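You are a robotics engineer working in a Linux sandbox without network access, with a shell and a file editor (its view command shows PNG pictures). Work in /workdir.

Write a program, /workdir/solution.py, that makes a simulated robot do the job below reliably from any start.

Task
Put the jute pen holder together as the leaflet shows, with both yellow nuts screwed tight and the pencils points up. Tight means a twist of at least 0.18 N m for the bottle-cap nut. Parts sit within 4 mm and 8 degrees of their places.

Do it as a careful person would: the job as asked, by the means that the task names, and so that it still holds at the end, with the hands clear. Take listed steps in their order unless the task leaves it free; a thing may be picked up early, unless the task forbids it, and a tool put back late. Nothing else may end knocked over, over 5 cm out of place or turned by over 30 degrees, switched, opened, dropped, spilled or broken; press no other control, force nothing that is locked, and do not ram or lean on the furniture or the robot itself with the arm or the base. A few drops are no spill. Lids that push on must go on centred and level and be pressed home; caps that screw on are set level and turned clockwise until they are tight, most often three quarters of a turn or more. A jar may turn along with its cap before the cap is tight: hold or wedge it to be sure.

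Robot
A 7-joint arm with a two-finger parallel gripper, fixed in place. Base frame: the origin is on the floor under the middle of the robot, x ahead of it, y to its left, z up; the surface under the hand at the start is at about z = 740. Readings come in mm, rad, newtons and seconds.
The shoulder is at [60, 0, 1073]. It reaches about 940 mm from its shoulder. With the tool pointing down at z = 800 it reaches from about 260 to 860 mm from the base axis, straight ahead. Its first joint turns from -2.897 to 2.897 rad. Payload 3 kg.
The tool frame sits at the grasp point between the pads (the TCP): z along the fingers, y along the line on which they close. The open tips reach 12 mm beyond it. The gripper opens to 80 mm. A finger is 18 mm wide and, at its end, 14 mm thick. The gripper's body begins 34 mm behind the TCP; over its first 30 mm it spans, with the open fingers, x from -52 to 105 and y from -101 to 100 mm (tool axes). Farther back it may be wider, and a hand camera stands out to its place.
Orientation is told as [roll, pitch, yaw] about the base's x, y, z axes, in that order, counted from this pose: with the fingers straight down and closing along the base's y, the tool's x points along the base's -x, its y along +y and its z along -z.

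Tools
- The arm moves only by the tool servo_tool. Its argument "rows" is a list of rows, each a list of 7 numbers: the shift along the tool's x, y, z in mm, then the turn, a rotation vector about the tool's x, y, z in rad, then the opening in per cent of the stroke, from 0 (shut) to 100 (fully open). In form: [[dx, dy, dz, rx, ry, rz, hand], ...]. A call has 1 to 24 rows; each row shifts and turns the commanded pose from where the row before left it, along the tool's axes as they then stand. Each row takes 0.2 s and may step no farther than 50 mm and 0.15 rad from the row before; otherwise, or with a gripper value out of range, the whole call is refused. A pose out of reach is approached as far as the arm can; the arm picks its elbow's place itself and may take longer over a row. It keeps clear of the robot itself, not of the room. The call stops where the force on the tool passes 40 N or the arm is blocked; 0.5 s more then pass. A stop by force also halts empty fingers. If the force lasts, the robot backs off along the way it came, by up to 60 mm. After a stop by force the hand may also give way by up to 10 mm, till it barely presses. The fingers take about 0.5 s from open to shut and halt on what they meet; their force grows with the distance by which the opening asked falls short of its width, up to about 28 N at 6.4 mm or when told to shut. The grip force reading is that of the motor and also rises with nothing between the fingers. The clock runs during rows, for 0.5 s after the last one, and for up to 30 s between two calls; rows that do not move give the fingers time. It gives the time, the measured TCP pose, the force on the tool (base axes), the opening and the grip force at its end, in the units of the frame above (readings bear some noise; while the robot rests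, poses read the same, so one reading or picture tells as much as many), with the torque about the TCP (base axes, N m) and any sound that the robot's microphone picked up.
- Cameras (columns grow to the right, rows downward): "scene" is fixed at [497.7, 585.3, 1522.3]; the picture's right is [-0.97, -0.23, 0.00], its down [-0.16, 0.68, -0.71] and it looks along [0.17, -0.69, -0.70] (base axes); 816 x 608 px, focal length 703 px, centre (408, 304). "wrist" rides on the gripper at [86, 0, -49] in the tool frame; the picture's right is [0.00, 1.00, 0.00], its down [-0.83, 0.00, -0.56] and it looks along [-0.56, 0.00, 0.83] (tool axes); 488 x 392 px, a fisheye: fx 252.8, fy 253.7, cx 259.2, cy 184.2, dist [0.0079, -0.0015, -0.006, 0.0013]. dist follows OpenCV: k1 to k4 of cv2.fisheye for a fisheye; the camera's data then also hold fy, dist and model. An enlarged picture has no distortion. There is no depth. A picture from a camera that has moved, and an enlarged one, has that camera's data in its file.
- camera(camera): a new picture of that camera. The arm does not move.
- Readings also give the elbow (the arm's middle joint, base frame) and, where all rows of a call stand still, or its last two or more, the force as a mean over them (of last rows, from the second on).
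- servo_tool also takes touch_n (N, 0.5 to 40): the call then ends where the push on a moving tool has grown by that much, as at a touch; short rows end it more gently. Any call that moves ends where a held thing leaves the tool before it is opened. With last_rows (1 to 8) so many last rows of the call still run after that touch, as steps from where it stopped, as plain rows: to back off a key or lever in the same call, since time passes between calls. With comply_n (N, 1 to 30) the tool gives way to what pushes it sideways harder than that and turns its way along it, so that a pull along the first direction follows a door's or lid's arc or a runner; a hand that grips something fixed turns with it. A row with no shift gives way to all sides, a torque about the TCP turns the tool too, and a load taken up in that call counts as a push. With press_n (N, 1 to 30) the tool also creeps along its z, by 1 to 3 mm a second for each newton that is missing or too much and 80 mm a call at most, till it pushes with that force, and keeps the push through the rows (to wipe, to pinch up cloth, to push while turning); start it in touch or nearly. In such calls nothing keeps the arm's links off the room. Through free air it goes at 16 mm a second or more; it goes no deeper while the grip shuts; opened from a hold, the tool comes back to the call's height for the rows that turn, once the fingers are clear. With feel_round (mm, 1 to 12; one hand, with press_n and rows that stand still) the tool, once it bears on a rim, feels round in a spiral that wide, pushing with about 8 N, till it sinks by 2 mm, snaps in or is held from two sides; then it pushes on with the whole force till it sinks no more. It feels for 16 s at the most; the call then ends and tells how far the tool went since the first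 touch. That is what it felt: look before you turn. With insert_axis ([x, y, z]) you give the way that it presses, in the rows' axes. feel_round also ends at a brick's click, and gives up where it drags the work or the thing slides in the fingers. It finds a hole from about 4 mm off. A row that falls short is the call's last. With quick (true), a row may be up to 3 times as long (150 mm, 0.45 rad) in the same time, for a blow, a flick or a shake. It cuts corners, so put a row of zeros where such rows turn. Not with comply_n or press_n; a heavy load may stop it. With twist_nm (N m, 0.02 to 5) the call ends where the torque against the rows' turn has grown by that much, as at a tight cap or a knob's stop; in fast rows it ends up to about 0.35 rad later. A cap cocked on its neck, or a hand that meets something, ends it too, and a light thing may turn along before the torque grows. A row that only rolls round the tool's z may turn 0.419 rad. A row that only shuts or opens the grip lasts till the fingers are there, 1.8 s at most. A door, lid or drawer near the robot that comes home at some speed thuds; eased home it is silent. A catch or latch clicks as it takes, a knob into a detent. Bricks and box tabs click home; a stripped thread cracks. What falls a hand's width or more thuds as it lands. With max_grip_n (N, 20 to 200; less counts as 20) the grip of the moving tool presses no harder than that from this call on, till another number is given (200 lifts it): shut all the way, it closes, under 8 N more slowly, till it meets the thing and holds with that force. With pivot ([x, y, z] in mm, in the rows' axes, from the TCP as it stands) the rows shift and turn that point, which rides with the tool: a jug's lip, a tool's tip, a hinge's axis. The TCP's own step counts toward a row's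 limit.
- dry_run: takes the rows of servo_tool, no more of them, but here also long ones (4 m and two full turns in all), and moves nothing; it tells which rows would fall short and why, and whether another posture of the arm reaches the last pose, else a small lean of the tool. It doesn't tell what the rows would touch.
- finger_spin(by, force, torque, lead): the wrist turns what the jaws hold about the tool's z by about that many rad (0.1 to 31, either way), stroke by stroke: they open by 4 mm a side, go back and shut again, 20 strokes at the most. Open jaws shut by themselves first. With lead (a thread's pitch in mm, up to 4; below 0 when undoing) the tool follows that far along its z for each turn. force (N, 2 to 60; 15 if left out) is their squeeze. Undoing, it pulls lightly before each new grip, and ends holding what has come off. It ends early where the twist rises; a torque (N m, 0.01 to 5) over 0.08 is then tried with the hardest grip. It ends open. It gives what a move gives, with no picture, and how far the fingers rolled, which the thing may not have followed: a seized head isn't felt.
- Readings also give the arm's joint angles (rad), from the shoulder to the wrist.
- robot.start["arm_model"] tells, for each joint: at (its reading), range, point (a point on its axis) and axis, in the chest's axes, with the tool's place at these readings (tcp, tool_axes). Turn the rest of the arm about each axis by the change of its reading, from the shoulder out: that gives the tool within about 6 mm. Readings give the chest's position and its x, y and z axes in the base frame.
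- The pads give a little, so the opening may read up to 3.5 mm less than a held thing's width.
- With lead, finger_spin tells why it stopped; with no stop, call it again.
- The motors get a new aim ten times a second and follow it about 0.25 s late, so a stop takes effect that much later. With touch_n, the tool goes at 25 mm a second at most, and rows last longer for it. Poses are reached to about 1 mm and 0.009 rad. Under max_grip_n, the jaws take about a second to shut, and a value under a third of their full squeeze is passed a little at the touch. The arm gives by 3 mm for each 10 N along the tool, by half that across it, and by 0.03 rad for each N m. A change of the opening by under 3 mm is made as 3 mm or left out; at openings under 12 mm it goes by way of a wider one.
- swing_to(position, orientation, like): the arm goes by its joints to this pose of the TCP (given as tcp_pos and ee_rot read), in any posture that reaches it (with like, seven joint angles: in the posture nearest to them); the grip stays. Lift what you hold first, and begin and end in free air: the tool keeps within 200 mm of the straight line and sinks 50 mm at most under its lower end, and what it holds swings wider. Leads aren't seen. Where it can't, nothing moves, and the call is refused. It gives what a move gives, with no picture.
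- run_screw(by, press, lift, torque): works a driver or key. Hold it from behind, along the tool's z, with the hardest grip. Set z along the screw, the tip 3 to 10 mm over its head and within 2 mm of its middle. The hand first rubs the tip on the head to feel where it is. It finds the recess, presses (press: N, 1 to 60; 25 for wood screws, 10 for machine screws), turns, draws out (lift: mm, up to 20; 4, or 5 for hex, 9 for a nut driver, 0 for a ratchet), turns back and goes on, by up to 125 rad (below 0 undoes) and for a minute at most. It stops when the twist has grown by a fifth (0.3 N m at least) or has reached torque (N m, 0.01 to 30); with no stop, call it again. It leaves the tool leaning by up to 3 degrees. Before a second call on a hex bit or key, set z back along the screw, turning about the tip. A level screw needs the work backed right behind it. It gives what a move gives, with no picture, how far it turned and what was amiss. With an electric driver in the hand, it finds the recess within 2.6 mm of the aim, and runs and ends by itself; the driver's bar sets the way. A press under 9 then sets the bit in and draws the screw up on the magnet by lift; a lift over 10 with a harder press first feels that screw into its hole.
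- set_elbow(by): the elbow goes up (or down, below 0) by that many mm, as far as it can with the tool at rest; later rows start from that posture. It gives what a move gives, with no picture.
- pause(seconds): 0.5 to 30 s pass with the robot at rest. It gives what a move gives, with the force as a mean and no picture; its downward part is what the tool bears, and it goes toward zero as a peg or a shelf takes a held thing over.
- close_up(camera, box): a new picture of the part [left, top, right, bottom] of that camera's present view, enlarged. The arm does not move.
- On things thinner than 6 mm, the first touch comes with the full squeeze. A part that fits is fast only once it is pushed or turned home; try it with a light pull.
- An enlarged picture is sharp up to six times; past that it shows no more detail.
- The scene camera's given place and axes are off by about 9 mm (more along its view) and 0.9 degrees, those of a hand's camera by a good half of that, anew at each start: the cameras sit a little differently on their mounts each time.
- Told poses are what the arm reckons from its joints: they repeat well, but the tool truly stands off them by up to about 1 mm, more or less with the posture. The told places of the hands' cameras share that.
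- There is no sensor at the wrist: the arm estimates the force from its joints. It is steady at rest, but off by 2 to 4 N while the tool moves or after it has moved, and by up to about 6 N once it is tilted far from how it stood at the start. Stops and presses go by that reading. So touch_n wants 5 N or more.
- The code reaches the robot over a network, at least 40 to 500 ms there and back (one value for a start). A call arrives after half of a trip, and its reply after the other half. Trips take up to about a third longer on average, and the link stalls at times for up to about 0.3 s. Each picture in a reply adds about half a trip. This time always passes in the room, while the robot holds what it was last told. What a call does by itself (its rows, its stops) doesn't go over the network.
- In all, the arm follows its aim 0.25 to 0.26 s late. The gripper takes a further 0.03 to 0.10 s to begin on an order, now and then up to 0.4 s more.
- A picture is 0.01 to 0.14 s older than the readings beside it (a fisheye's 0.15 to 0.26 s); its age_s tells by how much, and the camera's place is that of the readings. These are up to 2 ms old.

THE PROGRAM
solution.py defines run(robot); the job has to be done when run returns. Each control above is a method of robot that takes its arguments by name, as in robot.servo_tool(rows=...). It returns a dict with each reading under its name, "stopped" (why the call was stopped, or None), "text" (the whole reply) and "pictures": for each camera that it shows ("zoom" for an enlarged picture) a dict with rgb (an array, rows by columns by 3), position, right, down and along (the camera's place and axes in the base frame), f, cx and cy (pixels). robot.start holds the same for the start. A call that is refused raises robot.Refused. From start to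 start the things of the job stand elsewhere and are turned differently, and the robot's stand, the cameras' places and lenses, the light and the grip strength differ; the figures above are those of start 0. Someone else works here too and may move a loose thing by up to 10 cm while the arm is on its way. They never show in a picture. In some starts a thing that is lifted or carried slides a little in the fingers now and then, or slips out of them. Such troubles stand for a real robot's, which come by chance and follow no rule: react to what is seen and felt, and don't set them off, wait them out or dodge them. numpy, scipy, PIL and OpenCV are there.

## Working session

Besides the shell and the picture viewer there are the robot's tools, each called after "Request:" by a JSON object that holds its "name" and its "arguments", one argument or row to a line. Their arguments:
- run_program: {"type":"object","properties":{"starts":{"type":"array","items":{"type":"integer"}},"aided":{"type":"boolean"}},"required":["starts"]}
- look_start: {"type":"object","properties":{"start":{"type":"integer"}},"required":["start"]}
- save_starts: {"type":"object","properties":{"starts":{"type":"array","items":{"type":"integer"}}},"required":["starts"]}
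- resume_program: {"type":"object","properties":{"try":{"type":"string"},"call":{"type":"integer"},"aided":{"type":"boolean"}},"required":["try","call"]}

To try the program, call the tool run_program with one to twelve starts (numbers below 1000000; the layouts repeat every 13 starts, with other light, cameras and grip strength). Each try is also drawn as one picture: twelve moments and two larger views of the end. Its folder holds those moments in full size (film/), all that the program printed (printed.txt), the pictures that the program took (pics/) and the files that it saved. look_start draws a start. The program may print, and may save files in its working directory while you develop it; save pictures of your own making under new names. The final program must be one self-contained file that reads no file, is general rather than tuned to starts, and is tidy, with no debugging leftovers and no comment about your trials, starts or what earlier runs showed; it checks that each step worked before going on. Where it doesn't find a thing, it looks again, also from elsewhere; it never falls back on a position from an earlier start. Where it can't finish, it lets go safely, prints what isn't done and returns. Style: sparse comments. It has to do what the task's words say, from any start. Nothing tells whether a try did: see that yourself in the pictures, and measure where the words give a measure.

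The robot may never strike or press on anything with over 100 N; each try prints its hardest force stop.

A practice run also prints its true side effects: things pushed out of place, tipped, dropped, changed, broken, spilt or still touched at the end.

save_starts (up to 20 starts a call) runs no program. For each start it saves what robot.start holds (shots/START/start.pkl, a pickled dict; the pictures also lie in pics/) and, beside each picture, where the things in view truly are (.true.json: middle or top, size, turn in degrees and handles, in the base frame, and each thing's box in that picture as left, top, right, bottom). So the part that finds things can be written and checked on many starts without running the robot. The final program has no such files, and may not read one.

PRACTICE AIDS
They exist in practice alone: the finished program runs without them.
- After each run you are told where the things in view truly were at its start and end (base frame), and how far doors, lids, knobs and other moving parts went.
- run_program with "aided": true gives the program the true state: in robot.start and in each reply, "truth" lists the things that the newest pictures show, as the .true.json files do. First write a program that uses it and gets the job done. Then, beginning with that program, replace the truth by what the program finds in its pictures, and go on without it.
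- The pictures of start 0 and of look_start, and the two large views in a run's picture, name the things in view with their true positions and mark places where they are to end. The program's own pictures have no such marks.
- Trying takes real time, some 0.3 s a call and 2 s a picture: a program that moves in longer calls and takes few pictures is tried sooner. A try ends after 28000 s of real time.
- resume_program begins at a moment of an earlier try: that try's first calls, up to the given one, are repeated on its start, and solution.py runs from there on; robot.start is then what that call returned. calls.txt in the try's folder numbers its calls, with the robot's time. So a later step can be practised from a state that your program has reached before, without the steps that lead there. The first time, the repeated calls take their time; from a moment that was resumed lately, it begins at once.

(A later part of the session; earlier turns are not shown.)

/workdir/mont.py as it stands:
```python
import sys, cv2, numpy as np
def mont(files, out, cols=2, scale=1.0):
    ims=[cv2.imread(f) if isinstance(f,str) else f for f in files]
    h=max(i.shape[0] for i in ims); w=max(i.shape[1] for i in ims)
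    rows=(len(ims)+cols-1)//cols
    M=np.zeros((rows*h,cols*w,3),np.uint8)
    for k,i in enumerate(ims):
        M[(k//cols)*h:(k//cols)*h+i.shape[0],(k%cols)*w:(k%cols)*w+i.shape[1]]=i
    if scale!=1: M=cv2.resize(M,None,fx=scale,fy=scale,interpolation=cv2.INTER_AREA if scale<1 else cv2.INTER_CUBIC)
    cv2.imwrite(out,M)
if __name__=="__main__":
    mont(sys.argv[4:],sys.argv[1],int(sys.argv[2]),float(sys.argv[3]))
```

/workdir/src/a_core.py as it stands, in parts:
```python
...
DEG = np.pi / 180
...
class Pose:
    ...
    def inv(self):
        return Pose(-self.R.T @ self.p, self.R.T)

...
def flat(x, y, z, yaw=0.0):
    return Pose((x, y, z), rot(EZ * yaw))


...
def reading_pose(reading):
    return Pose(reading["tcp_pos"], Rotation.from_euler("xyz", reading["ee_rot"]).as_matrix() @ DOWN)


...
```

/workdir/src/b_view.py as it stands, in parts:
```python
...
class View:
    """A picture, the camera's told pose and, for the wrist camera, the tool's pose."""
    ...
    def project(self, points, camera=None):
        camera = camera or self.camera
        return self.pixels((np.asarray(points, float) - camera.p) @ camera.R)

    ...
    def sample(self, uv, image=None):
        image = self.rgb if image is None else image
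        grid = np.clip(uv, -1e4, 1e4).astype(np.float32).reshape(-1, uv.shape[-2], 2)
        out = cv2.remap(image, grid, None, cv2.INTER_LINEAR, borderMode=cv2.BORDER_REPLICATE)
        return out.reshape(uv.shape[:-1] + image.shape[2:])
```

```bash
cd /workdir; cut -c1-110 runs/005_start0/printed.txt
```

```text
go [672. -73. 925.] err [-0.6 -0.3 -0.7] [ 0.001  0.001 -0.002] None [0.552, 0.492, -0.726, 1.937, 0.424, 0.87
go [689. -90. 883.] err [-0.1 -0.5 -0.4] [-0.001  0.004 -0.004] None [0.257, 0.738, -0.574, 1.567, 0.576, 1.30
go [624. -23. 890.] err [-0.2 -0.2 -0. ] [ 0.001 -0.002  0.004] None [0.892, 0.429, -0.871, 2.297, 0.312, 0.40
go [678. -75. 916.] err [ 0.3 -0.4  0.1] [ 0.002 -0.    -0.001] None [0.674, 0.609, -0.881, 1.897, 0.59, 0.918
go [681. -76. 916.] err [ 0.2 -0.2  0. ] [ 0.001 -0.001 -0.   ] None [0.75, 0.684, -0.986, 1.88, 0.698, 0.965,
go [674. -79. 916.] err [-0.1 -0.2  0.2] [-0.004  0.002  0.   ] None [0.424, 0.475, -0.593, 1.934, 0.346, 0.83
go [675. -82. 916.] err [ 0.  -0.1  0.4] [ 0.001 -0.001 -0.002] None [0.281, 0.442, -0.443, 1.932, 0.255, 0.82
go [678. -56. 914.] err [-0.5 -0.1  0.1] [ 0.003 -0.004  0.001] None [0.312, 0.433, -0.393, 1.953, -0.014, 0.7
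go [ 625. -131.  903.] err [-0.6  0.1 -0.3] [ 0.    -0.    -0.002] None [0.129, 0.321, -0.379, 2.162, 0.454, 0
go [621. -20. 963.] err [ 0.3 -0.6 -0.1] [ 0.003 -0.003  0.002] None [0.616, 0.216, -0.668, 2.145, 0.183, 0.83
go [621. -20. 963.] err [ 0.3 -0.5 -0.1] [ 0.003 -0.003  0.002] None [0.616, 0.216, -0.668, 2.145, 0.183, 0.83
go [621. -20. 963.] err [ 0.3 -0.6 -0.1] [ 0.003 -0.003  0.002] None [0.616, 0.216, -0.668, 2.145, 0.183, 0.83
go [621. -20. 963.] err [ 0.3 -0.6 -0.1] [ 0.003 -0.003  0.002] None [0.616, 0.216, -0.668, 2.145, 0.183, 0.83
go [621. -20. 963.] err [ 0.3 -0.6 -0.1] [ 0.003 -0.003  0.002] None [0.616, 0.216, -0.668, 2.145, 0.183, 0.83
go [621. -20. 963.] err [ 0.3 -0.5 -0.1] [ 0.003 -0.003  0.002] None [0.616, 0.216, -0.668, 2.145, 0.183, 0.83
go [ 718. -191.  895.] err [-0.3 -0.5 -0.2] [ 0.001  0.001 -0.   ] None [0.195, 0.705, -0.576, 1.637, 0.454, 0
go [ 718. -191.  900.] err [-0.3 -0.4 -0.1] [ 0.001  0.001 -0.   ] None [0.197, 0.696, -0.579, 1.635, 0.449, 0
go [ 732. -186.  895.] err [ 0.2 -0.   0.2] [ 0.001 -0.001  0.001] None [0.305, 0.805, -0.731, 1.56, 0.607, 1.
go [ 732. -186.  900.] err [ 0.3 -0.2  0.3] [ 0.001 -0.001  0.001] None [0.309, 0.798, -0.735, 1.56, 0.6, 1.01
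go [ 787. -119.  895.] err [ 0.  -0.6  0.3] [-0.001  0.001 -0.007] None [0.225, 0.864, -0.546, 1.342, 0.468, 1
go [ 787. -119.  900.] err [ 0.1 -0.6  0.2] [-0.001  0.001  0.002] None [0.225, 0.857, -0.546, 1.342, 0.463, 1
go [ 783. -133.  895.] err [ 0.2 -0.4 -0.3] [ 0.002 -0.002  0.001] None [0.087, 0.813, -0.37, 1.363, 0.316, 1.
go [ 783. -133.  900.] err [-0.3 -0.8 -0.4] [ 0.002 -0.002  0.   ] None [0.087, 0.803, -0.372, 1.365, 0.312, 1
go [ 582. -296.  893.] err [-0.5 -0.  -0.6] [ 0.004 -0.004 -0.   ] None [0.119, 0.492, -0.665, 2.016, 0.436, 0
go [ 582. -296.  900.] err [-0.4 -0.2 -0.8] [ 0.003 -0.003 -0.   ] None [0.126, 0.478, -0.672, 2.014, 0.422, 0
go [ 594. -291.  893.] err [-0.6 -0.8 -0.5] [ 0.002 -0.004 -0.003] None [0.255, 0.576, -0.806, 1.972, 0.567, 0
go [ 594. -291.  900.] err [-0.6 -0.6 -0.3] [ 0.002 -0.004 -0.003] None [0.264, 0.562, -0.817, 1.972, 0.553, 0
go [ 605. -295.  893.] err [-0.1 -0.1 -0.3] [ 0.    -0.003 -0.   ] None [0.326, 0.67, -0.904, 1.913, 0.679, 0.
go [ 605. -295.  900.] err [-0.1 -0.4 -0.7] [ 0.    -0.003 -0.   ] None [0.333, 0.658, -0.915, 1.913, 0.667, 0
go [ 579. -313.  893.] err [-0.2 -0.5 -0.4] [0.    0.    0.002] None [-0.094, 0.454, -0.468, 1.998, 0.293, 0.7
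go [ 579. -313.  900.] err [-0.5 -0.4 -1.3] [0.    0.    0.002] None [-0.091, 0.44, -0.473, 1.998, 0.284, 0.76
go [421. -29. 846.] err [-0.3 -0.  -0.6] [0.002 0.    0.   ] None [0.316, -0.023, -0.405, 2.843, -0.023, 0.319
go [421. -29. 900.] err [-0.1 -0.1 -0.6] [0.002 0.    0.   ] None [0.314, -0.236, -0.438, 2.836, -0.194, 0.527
go [418. -26. 846.] err [-0.4 -0.3 -0.5] [ 0.    -0.002  0.   ] None [0.553, -0.038, -0.644, 2.855, -0.073, 0.
go [418. -26. 900.] err [-0.4  0.1 -0.4] [-0.    -0.002 -0.002] None [0.459, -0.267, -0.595, 2.845, -0.293, 0.
go [418. -32. 846.] err [-0.3 -0.3 -1.9] [ 0.     0.002 -0.002] None [0.129, -0.026, -0.225, 2.854, -0.021, 0.
go [418. -32. 900.] err [-0.2 -0.7 -1.5] [ 0.     0.002 -0.002] None [0.166, -0.232, -0.286, 2.848, -0.133, 0.
go [497.  71. 847.] err [ 0.1  0.1 -0.7] [-0.002  0.    -0.002] None [0.349, 0.15, -0.178, 2.588, 0.063, 0.405
go [497.  71. 900.] err [-0.5 -0.3 -1.2] [-0.002  0.    -0.002] None [0.353, 0.0, -0.192, 2.587, -0.003, 0.553
go [494.  74. 847.] err [ 0.2 -0.5 -0.9] [-0.002  0.002 -0.002] None [0.251, 0.145, -0.079, 2.595, 0.023, 0.40
go [494.  74. 900.] err [-0.1 -0.5 -0.6] [-0.002  0.002 -0.002] None [0.25, -0.007, -0.08, 2.594, -0.005, 0.55
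go [494.  68. 847.] err [ 0.5 -0.7 -0.5] [-0.002  0.001 -0.005] None [0.45, 0.145, -0.279, 2.601, 0.098, 0.405
go [494.  68. 900.] err [-0.  -0.6 -0.1] [-0.002  0.001 -0.005] None [0.457, -0.012, -0.304, 2.599, -0.01, 0.5
go [ 534. -177.  857.] err [-1.  -0.8 -0.5] [ 0.003 -0.003 -0.003] None [-0.014, 0.267, -0.33, 2.379, 0.183, 0
go [ 534. -177.  900.] err [-1.  -0.3 -0.3] [ 0.003 -0.003 -0.003] None [0.007, 0.161, -0.361, 2.377, 0.106, 0
go [ 531. -174.  857.] err [-0.6 -0.4 -0.2] [-0.002 -0.002 -0.002] None [-0.211, 0.244, -0.136, 2.396, 0.068, 
go [ 531. -174.  900.] err [-1.3 -0.7 -0.2] [-0.002 -0.002 -0.002] None [-0.208, 0.141, -0.145, 2.395, 0.035, 
go [ 531. -180.  857.] err [-0.8 -0.5 -1.1] [-0.002 -0.002 -0.005] None [0.202, 0.293, -0.541, 2.382, 0.3, 0.5
go [ 531. -180.  977.] err [-1.1 -0.7 -1. ] [-0.002 -0.002 -0.005] None [0.274, -0.007, -0.642, 2.342, -0.007,
go [841.  44. 943.] err [ 0.1 -2.2 -0.9] [-0.    -0.003 -0.007] None [0.316, 0.815, -0.326, 1.278, 0.044, 0.90
go [805.  -8. 936.] err [-0.8 -1.4 -0.3] [-0.004  0.002 -0.004] None [0.063, 0.6, -0.086, 1.681, 0.087, 0.515,
go [797. -44. 927.] err [-0.2 -1.9 -0.4] [-0.002 -0.005 -0.009] None [-0.225, 0.595, 0.173, 1.749, 0.213, 0.41
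go [796. 121. 940.] err [ 0.5 -1.6  0. ] [-0.002  0.    -0.006] None [0.321, 0.588, -0.171, 1.737, 0.023, 0.39
go [802. 156. 940.] err [ 0.6 -1.8 -0.1] [-0.001 -0.002 -0.005] None [0.56, 0.674, -0.389, 1.621, -0.04, 0.529
go [731. 162. 981.] err [ 1.  -1.7 -0.5] [-0.002 -0.002 -0.008] None [0.438, 0.412, -0.213, 1.834, 0.024, 0.64
go [741. 124. 981.] err [ 0.4 -1.4 -0.7] [-0.002 -0.001 -0.006] None [0.201, 0.414, -0.038, 1.815, 0.166, 0.67
go [760. 200. 987.] err [ 0.7 -1.7 -0.1] [-0.    -0.002 -0.011] None [0.592, 0.614, -0.365, 1.477, 0.072, 0.98
196.55851221084595
```

```bash
cd /workdir; cat > dev.py <<'EOF'
import pickle, sys, glob, json
sys.path.insert(0,'/workdir')
from mont import mont
for f in sorted(glob.glob('/workdir/src/[a-x]_*.py')): exec(compile(open(f).read(),f,'exec'))
def bgr(v): return np.ascontiguousarray(np.clip(v.rgb if hasattr(v,'rgb') else v,0,255).astype(np.uint8)[...,::-1])
def start(s): return pickle.load(open(f'/workdir/shots/{s}/start.pkl','rb'))
def mount_of(st): return reading_pose(st).inv()*View(st['pictures']['wrist']).told
np.set_printoptions(precision=3,suppress=True,linewidth=170)
EOF
python3 - <<'EOF'
exec(open('/workdir/dev.py').read())
L=pickle.load(open('runs/005_start0/log.pkl','rb'))
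print([(i,l[0],round(l[1]['f'])) for i,l in enumerate(L)])
I=[bgr(l[1]['rgb']) for l in L]
mont([I[i] for i in (1,2,13,19,27,28,31,32,35,36,40,43)],'v/a.png',4)
mont([I[i] for i in (46,49,50,52,54,55)],'v/b.png',3)
EOF
```

```text
[(0, 'base', 327), (1, 'base', 706), (2, 'base', 705), (3, 'base', 294), (4, 'base', 606), (5, 'base', 608), (6, 'base', 354), (7, 'base', 727), (8, 'base', 724), (9, 'base', 308), (10, 'base', 535), (11, 'base', 813), (12, 'base', 308), (13, 'base', 527), (14, 'base', 853), (15, 'base', 309), (16, 'base', 796), (17, 'base', 551), (18, 'base', 308), (19, 'base', 854), (20, 'base', 527), (21, 'base', 308), (22, 'base', 760), (23, 'base', 578), (24, 'base', 373), (25, 'base', 960), (26, 'base', 578), (27, 'finger', 825), (28, 'finger', 832), (29, 'finger', 876), (30, 'finger', 879), (31, 'finger', 828), (32, 'yoke', 556), (33, 'yoke', 557), (34, 'yoke', 556), (35, 'yoke', 555), (36, 'pencils', 521), (37, 'pencils', 519), (38, 'pencils', 521), (39, 'pencils', 522), (40, 'bangle', 1000), (41, 'bangle', 1000), (42, 'bangle', 990), (43, 'nut', 1689), (44, 'nut', 1695), (45, 'nut', 1689), (46, 'reel', 1448), (47, 'reel', 1450), (48, 'reel', 1435), (49, 'dividers', 1000), (50, 'dividers', 1010), (51, 'dividers', 1008), (52, 'short', 1218), (53, 'short', 1214), (54, 'tall', 851), (55, 'tall', 855), (56, 'tall', 850)]
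```

View /workdir/v/a.png

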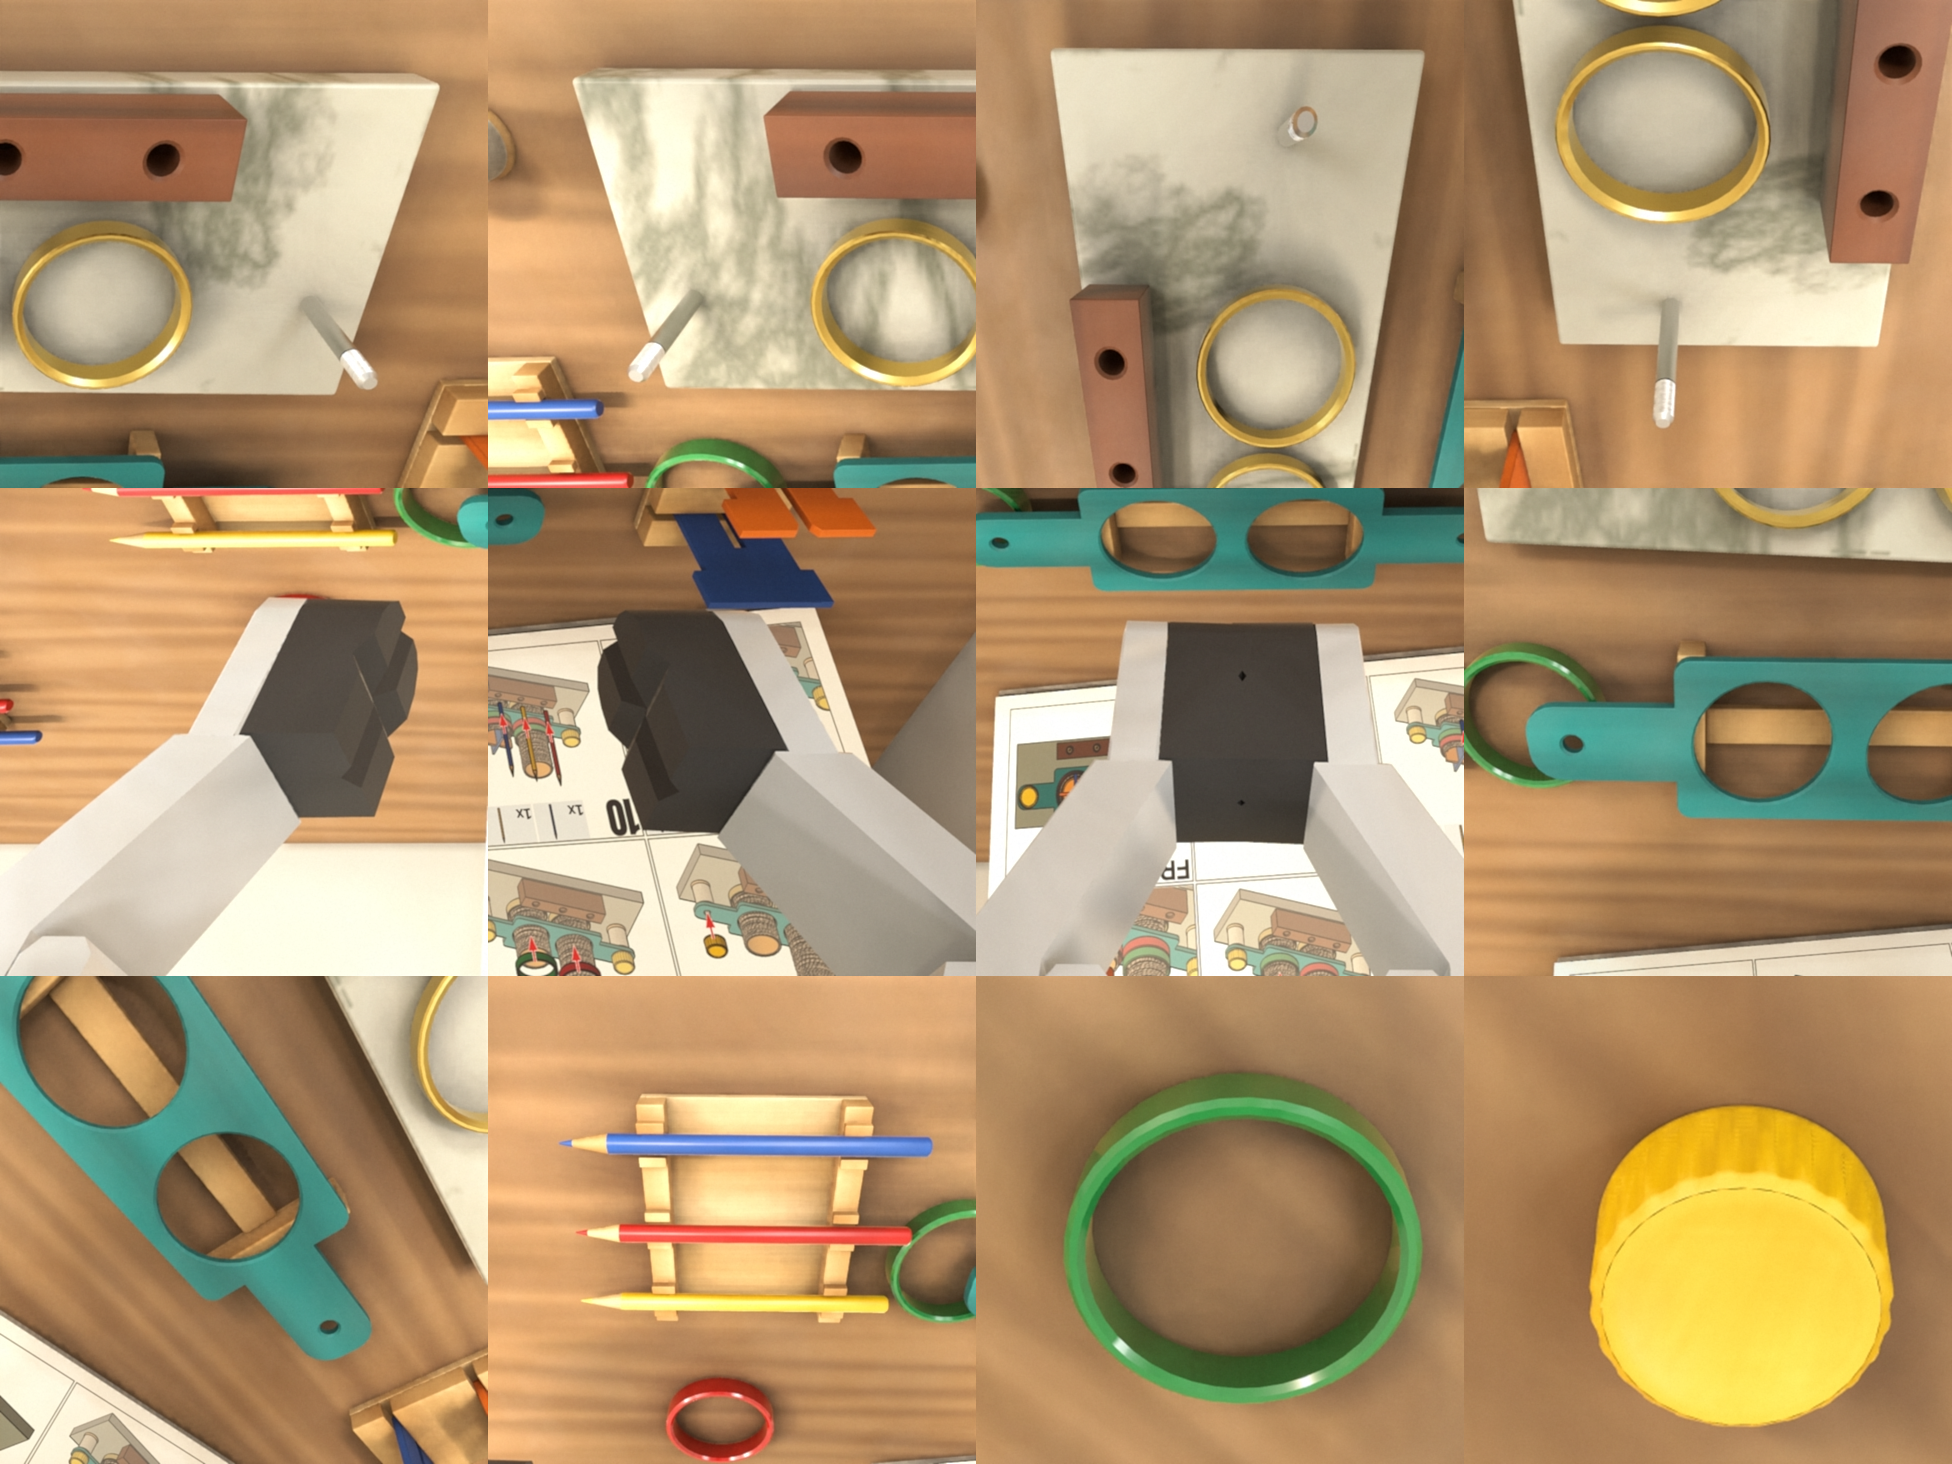

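View /workdir/v/b.png

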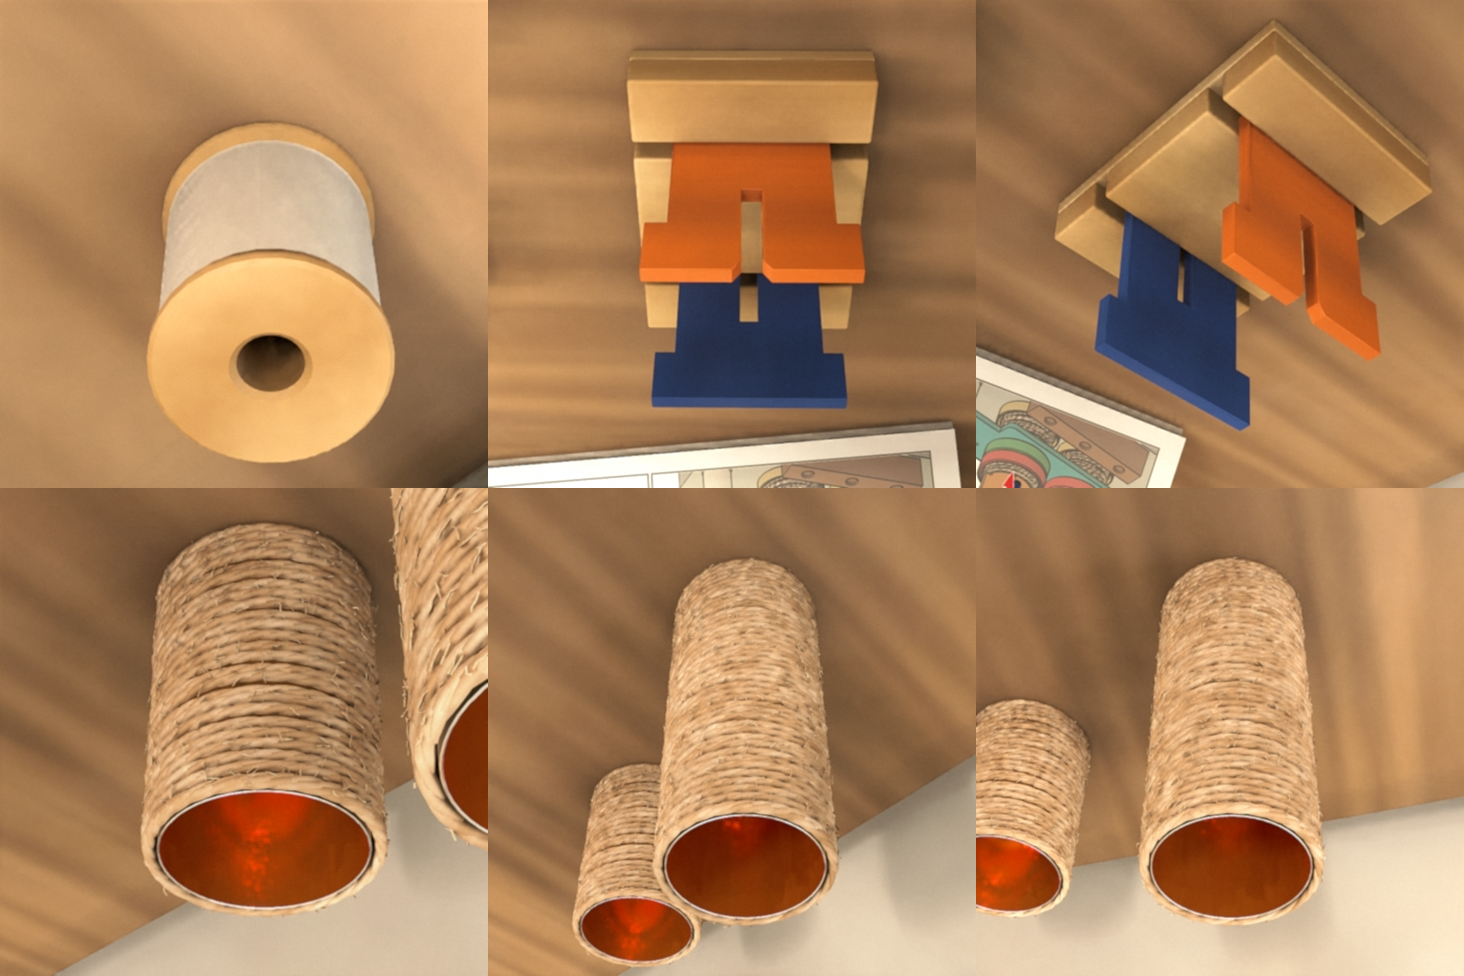

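```bash
cd /workdir; cat > /tmp/r.py <<'EOF'
exec(open('/workdir/dev.py').read())
L=pickle.load(open('runs/005_start0/log.pkl','rb')); M=mount_of(start(0)); print(M.p,M.R)
V=[View(l[1],M) for l in L]
def rect(v,P,w,h,s=3):
    g=np.stack(np.meshgrid(np.arange(-w*s,w*s)/s,-np.arange(-h*s,h*s)/s,[0]),-1)[:,:,0]
    im=bgr(v.sample(v.project(P(g))))
    for a in range(-w,w,10): cv2.line(im,((a+w)*s,0),((a+w)*s,2*h*s),(255,0,0) if a%50 else (0,0,255),1)
    for a in range(-h,h,10): cv2.line(im,(0,(a+h)*s),(2*w*s,(a+h)*s),(255,0,0) if a%50 else (0,0,255),1)
    return im
mont([rect(V[3],flat(678,-79,754,-136*DEG),130,70),rect(V[18],flat(678,-79,754,-136*DEG),130,70),rect(V[3],flat(678,-79,782,-136*DEG),130,70),rect(V[18],flat(678,-79,782,-136*DEG),130,70),rect(V[32],flat(764,-166,761,-134*DEG),130,70),rect(V[34],flat(764,-166,761,-134*DEG),130,70)],'v/a.png',2)
EOF
python3 /tmp/r.py
```

```text
[ 86.7   0.2 -48.5] [[-0.    -0.826 -0.564]
 [ 1.    -0.     0.   ]
 [-0.001 -0.564  0.826]]
```

View /workdir/v/a.png

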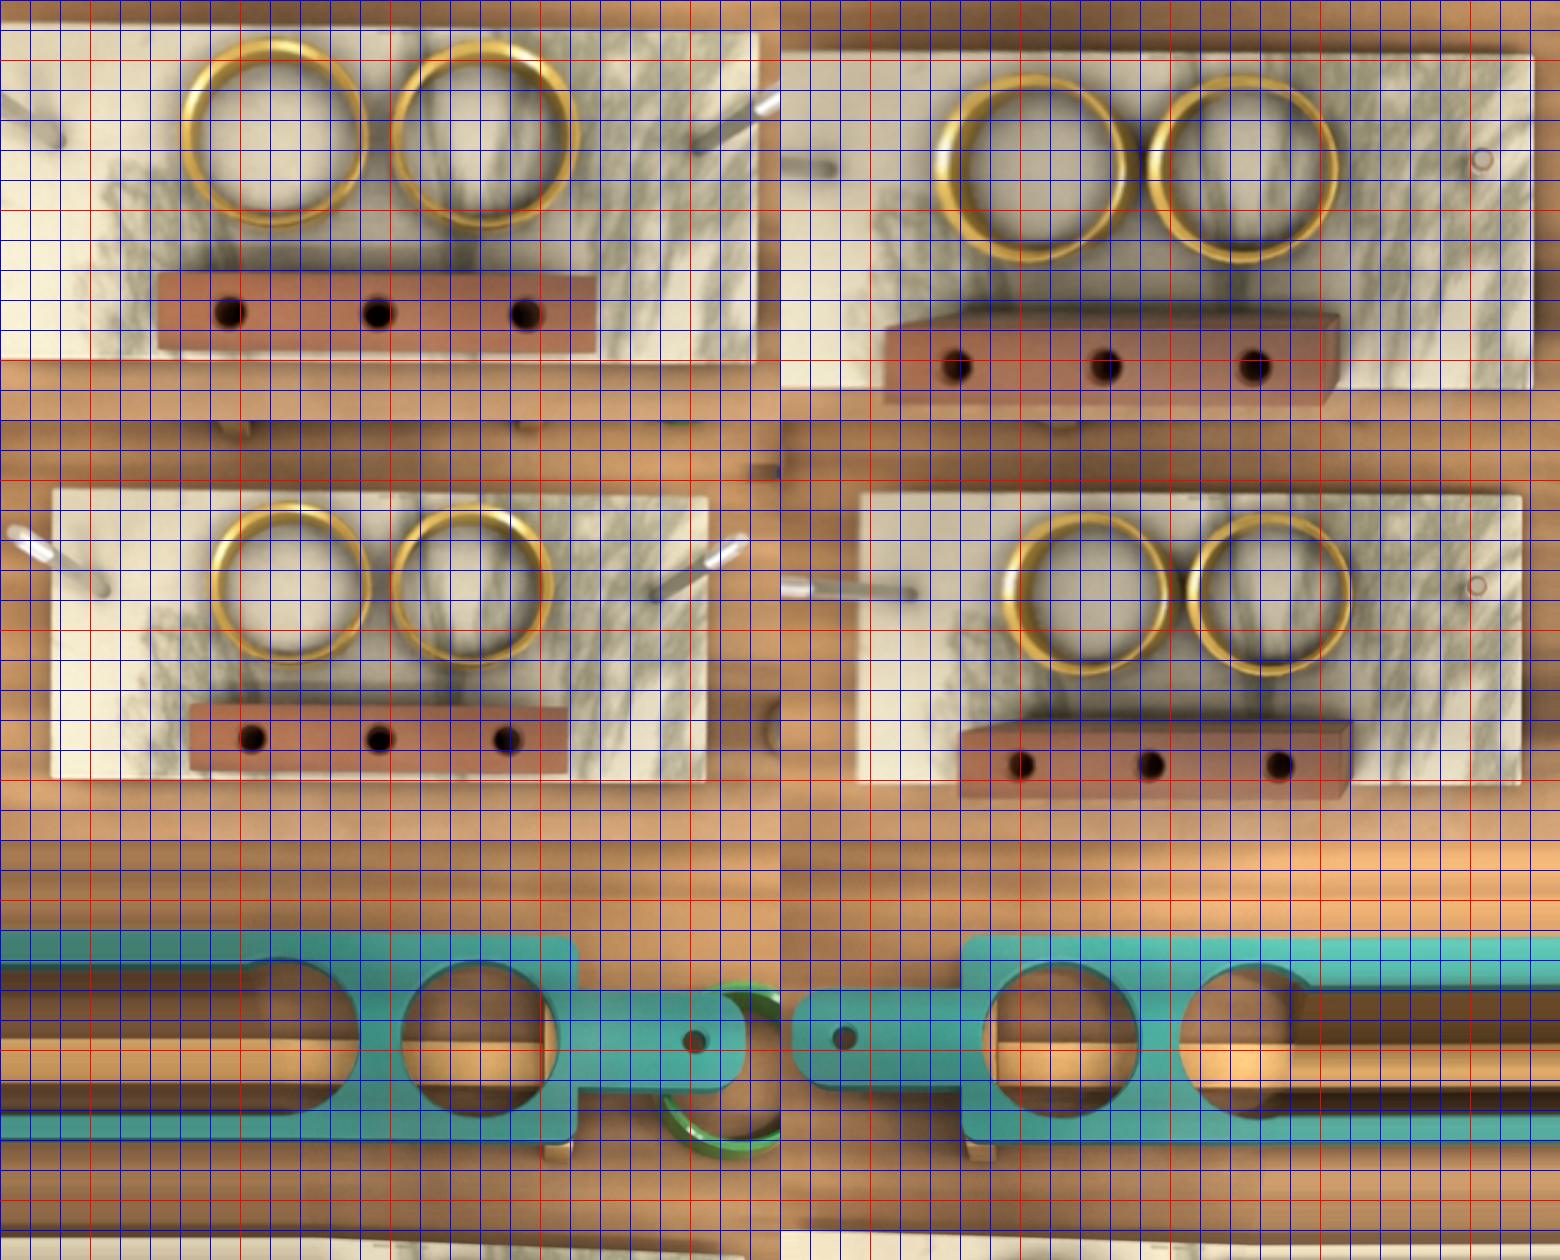

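Request:
{"name": "save_starts", "arguments": {
  "starts": [13,14,15,16,17,18,19,20,21,22,23,24,25,26,27,28,29,30,31,32]
}}

```text
shots/13: start.pkl, pics/000_scene.true.json, pics/000_wrist.true.json
shots/14: start.pkl, pics/000_scene.true.json, pics/000_wrist.true.json
shots/15: start.pkl, pics/000_scene.true.json, pics/000_wrist.true.json
shots/16: start.pkl, pics/000_scene.true.json, pics/000_wrist.true.json
shots/17: start.pkl, pics/000_scene.true.json, pics/000_wrist.true.json
shots/18: start.pkl, pics/000_scene.true.json, pics/000_wrist.true.json
shots/19: start.pkl, pics/000_scene.true.json, pics/000_wrist.true.json
shots/20: start.pkl, pics/000_scene.true.json, pics/000_wrist.true.json
shots/21: start.pkl, pics/000_scene.true.json, pics/000_wrist.true.json
shots/22: start.pkl, pics/000_scene.true.json, pics/000_wrist.true.json
shots/23: start.pkl, pics/000_scene.true.json, pics/000_wrist.true.json
shots/24: start.pkl, pics/000_scene.true.json, pics/000_wrist.true.json
shots/25: start.pkl, pics/000_scene.true.json, pics/000_wrist.true.json
shots/26: start.pkl, pics/000_scene.true.json, pics/000_wrist.true.json
shots/27: start.pkl, pics/000_scene.true.json, pics/000_wrist.true.json
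shots/28: start.pkl, pics/000_scene.true.json, pics/000_wrist.true.json
shots/29: start.pkl, pics/000_scene.true.json, pics/000_wrist.true.json
shots/30: start.pkl, pics/000_scene.true.json, pics/000_wrist.true.json
shots/31: start.pkl, pics/000_scene.true.json, pics/000_wrist.true.json
shots/32: start.pkl, pics/000_scene.true.json, pics/000_wrist.true.json
```

```bash
cd /workdir; python3 mont.py v/a.png 6 0.62 $(for s in $(seq 1 30); do echo shots/$s/pics/000_wrist.png; done); python3 - <<'EOF'
exec(open('/workdir/dev.py').read())
for s in (0,13,26,1,14,27):
    st=start(s); T=json.load(open(f'shots/{s}/pics/000_scene.true.json'))['things']
    print(s,st['tcp_pos'],np.round(st['pictures']['scene']['position']),[(t['centre'],t['yaw']) for t in T[:3]])
EOF
```

```text
0 [463.9, -238.6, 1021.8] [ 498.  585. 1522.] [([678.0, -79.0, 773.0], -136.0), ([806.0, 162.0, 798.0], -94.0), ([900.0, 121.0, 775.0], -110.0)]
13 [425.1, -48.8, 1015.6] [-395. -753. 2013.] [([678.0, -79.0, 773.0], -136.0), ([807.0, 162.0, 798.0], -94.0), ([900.0, 121.0, 775.0], -110.0)]
26 [304.2, -394.4, 992.4] [ 536.  498. 1568.] [([678.0, -79.0, 773.0], -136.0), ([807.0, 162.0, 798.0], -94.0), ([900.0, 121.0, 775.0], -110.0)]
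1 [425.2, -172.1, 1009.6] [-444. -378. 1482.] [([281.0, -543.0, 773.0], 176.0), ([551.0, -402.0, 798.0], 43.0), ([478.0, -555.0, 775.0], -91.0)]
14 [203.8, -316.8, 1067.1] [ 649.   -9. 1641.] [([281.0, -543.0, 773.0], 176.0), ([551.0, -402.0, 798.0], 43.0), ([478.0, -555.0, 775.0], -91.0)]
27 [353.7, -331.9, 1064.4] [-464. -388. 1456.] [([281.0, -543.0, 773.0], 176.0), ([551.0, -402.0, 798.0], 43.0), ([478.0, -555.0, 775.0], -91.0)]
```

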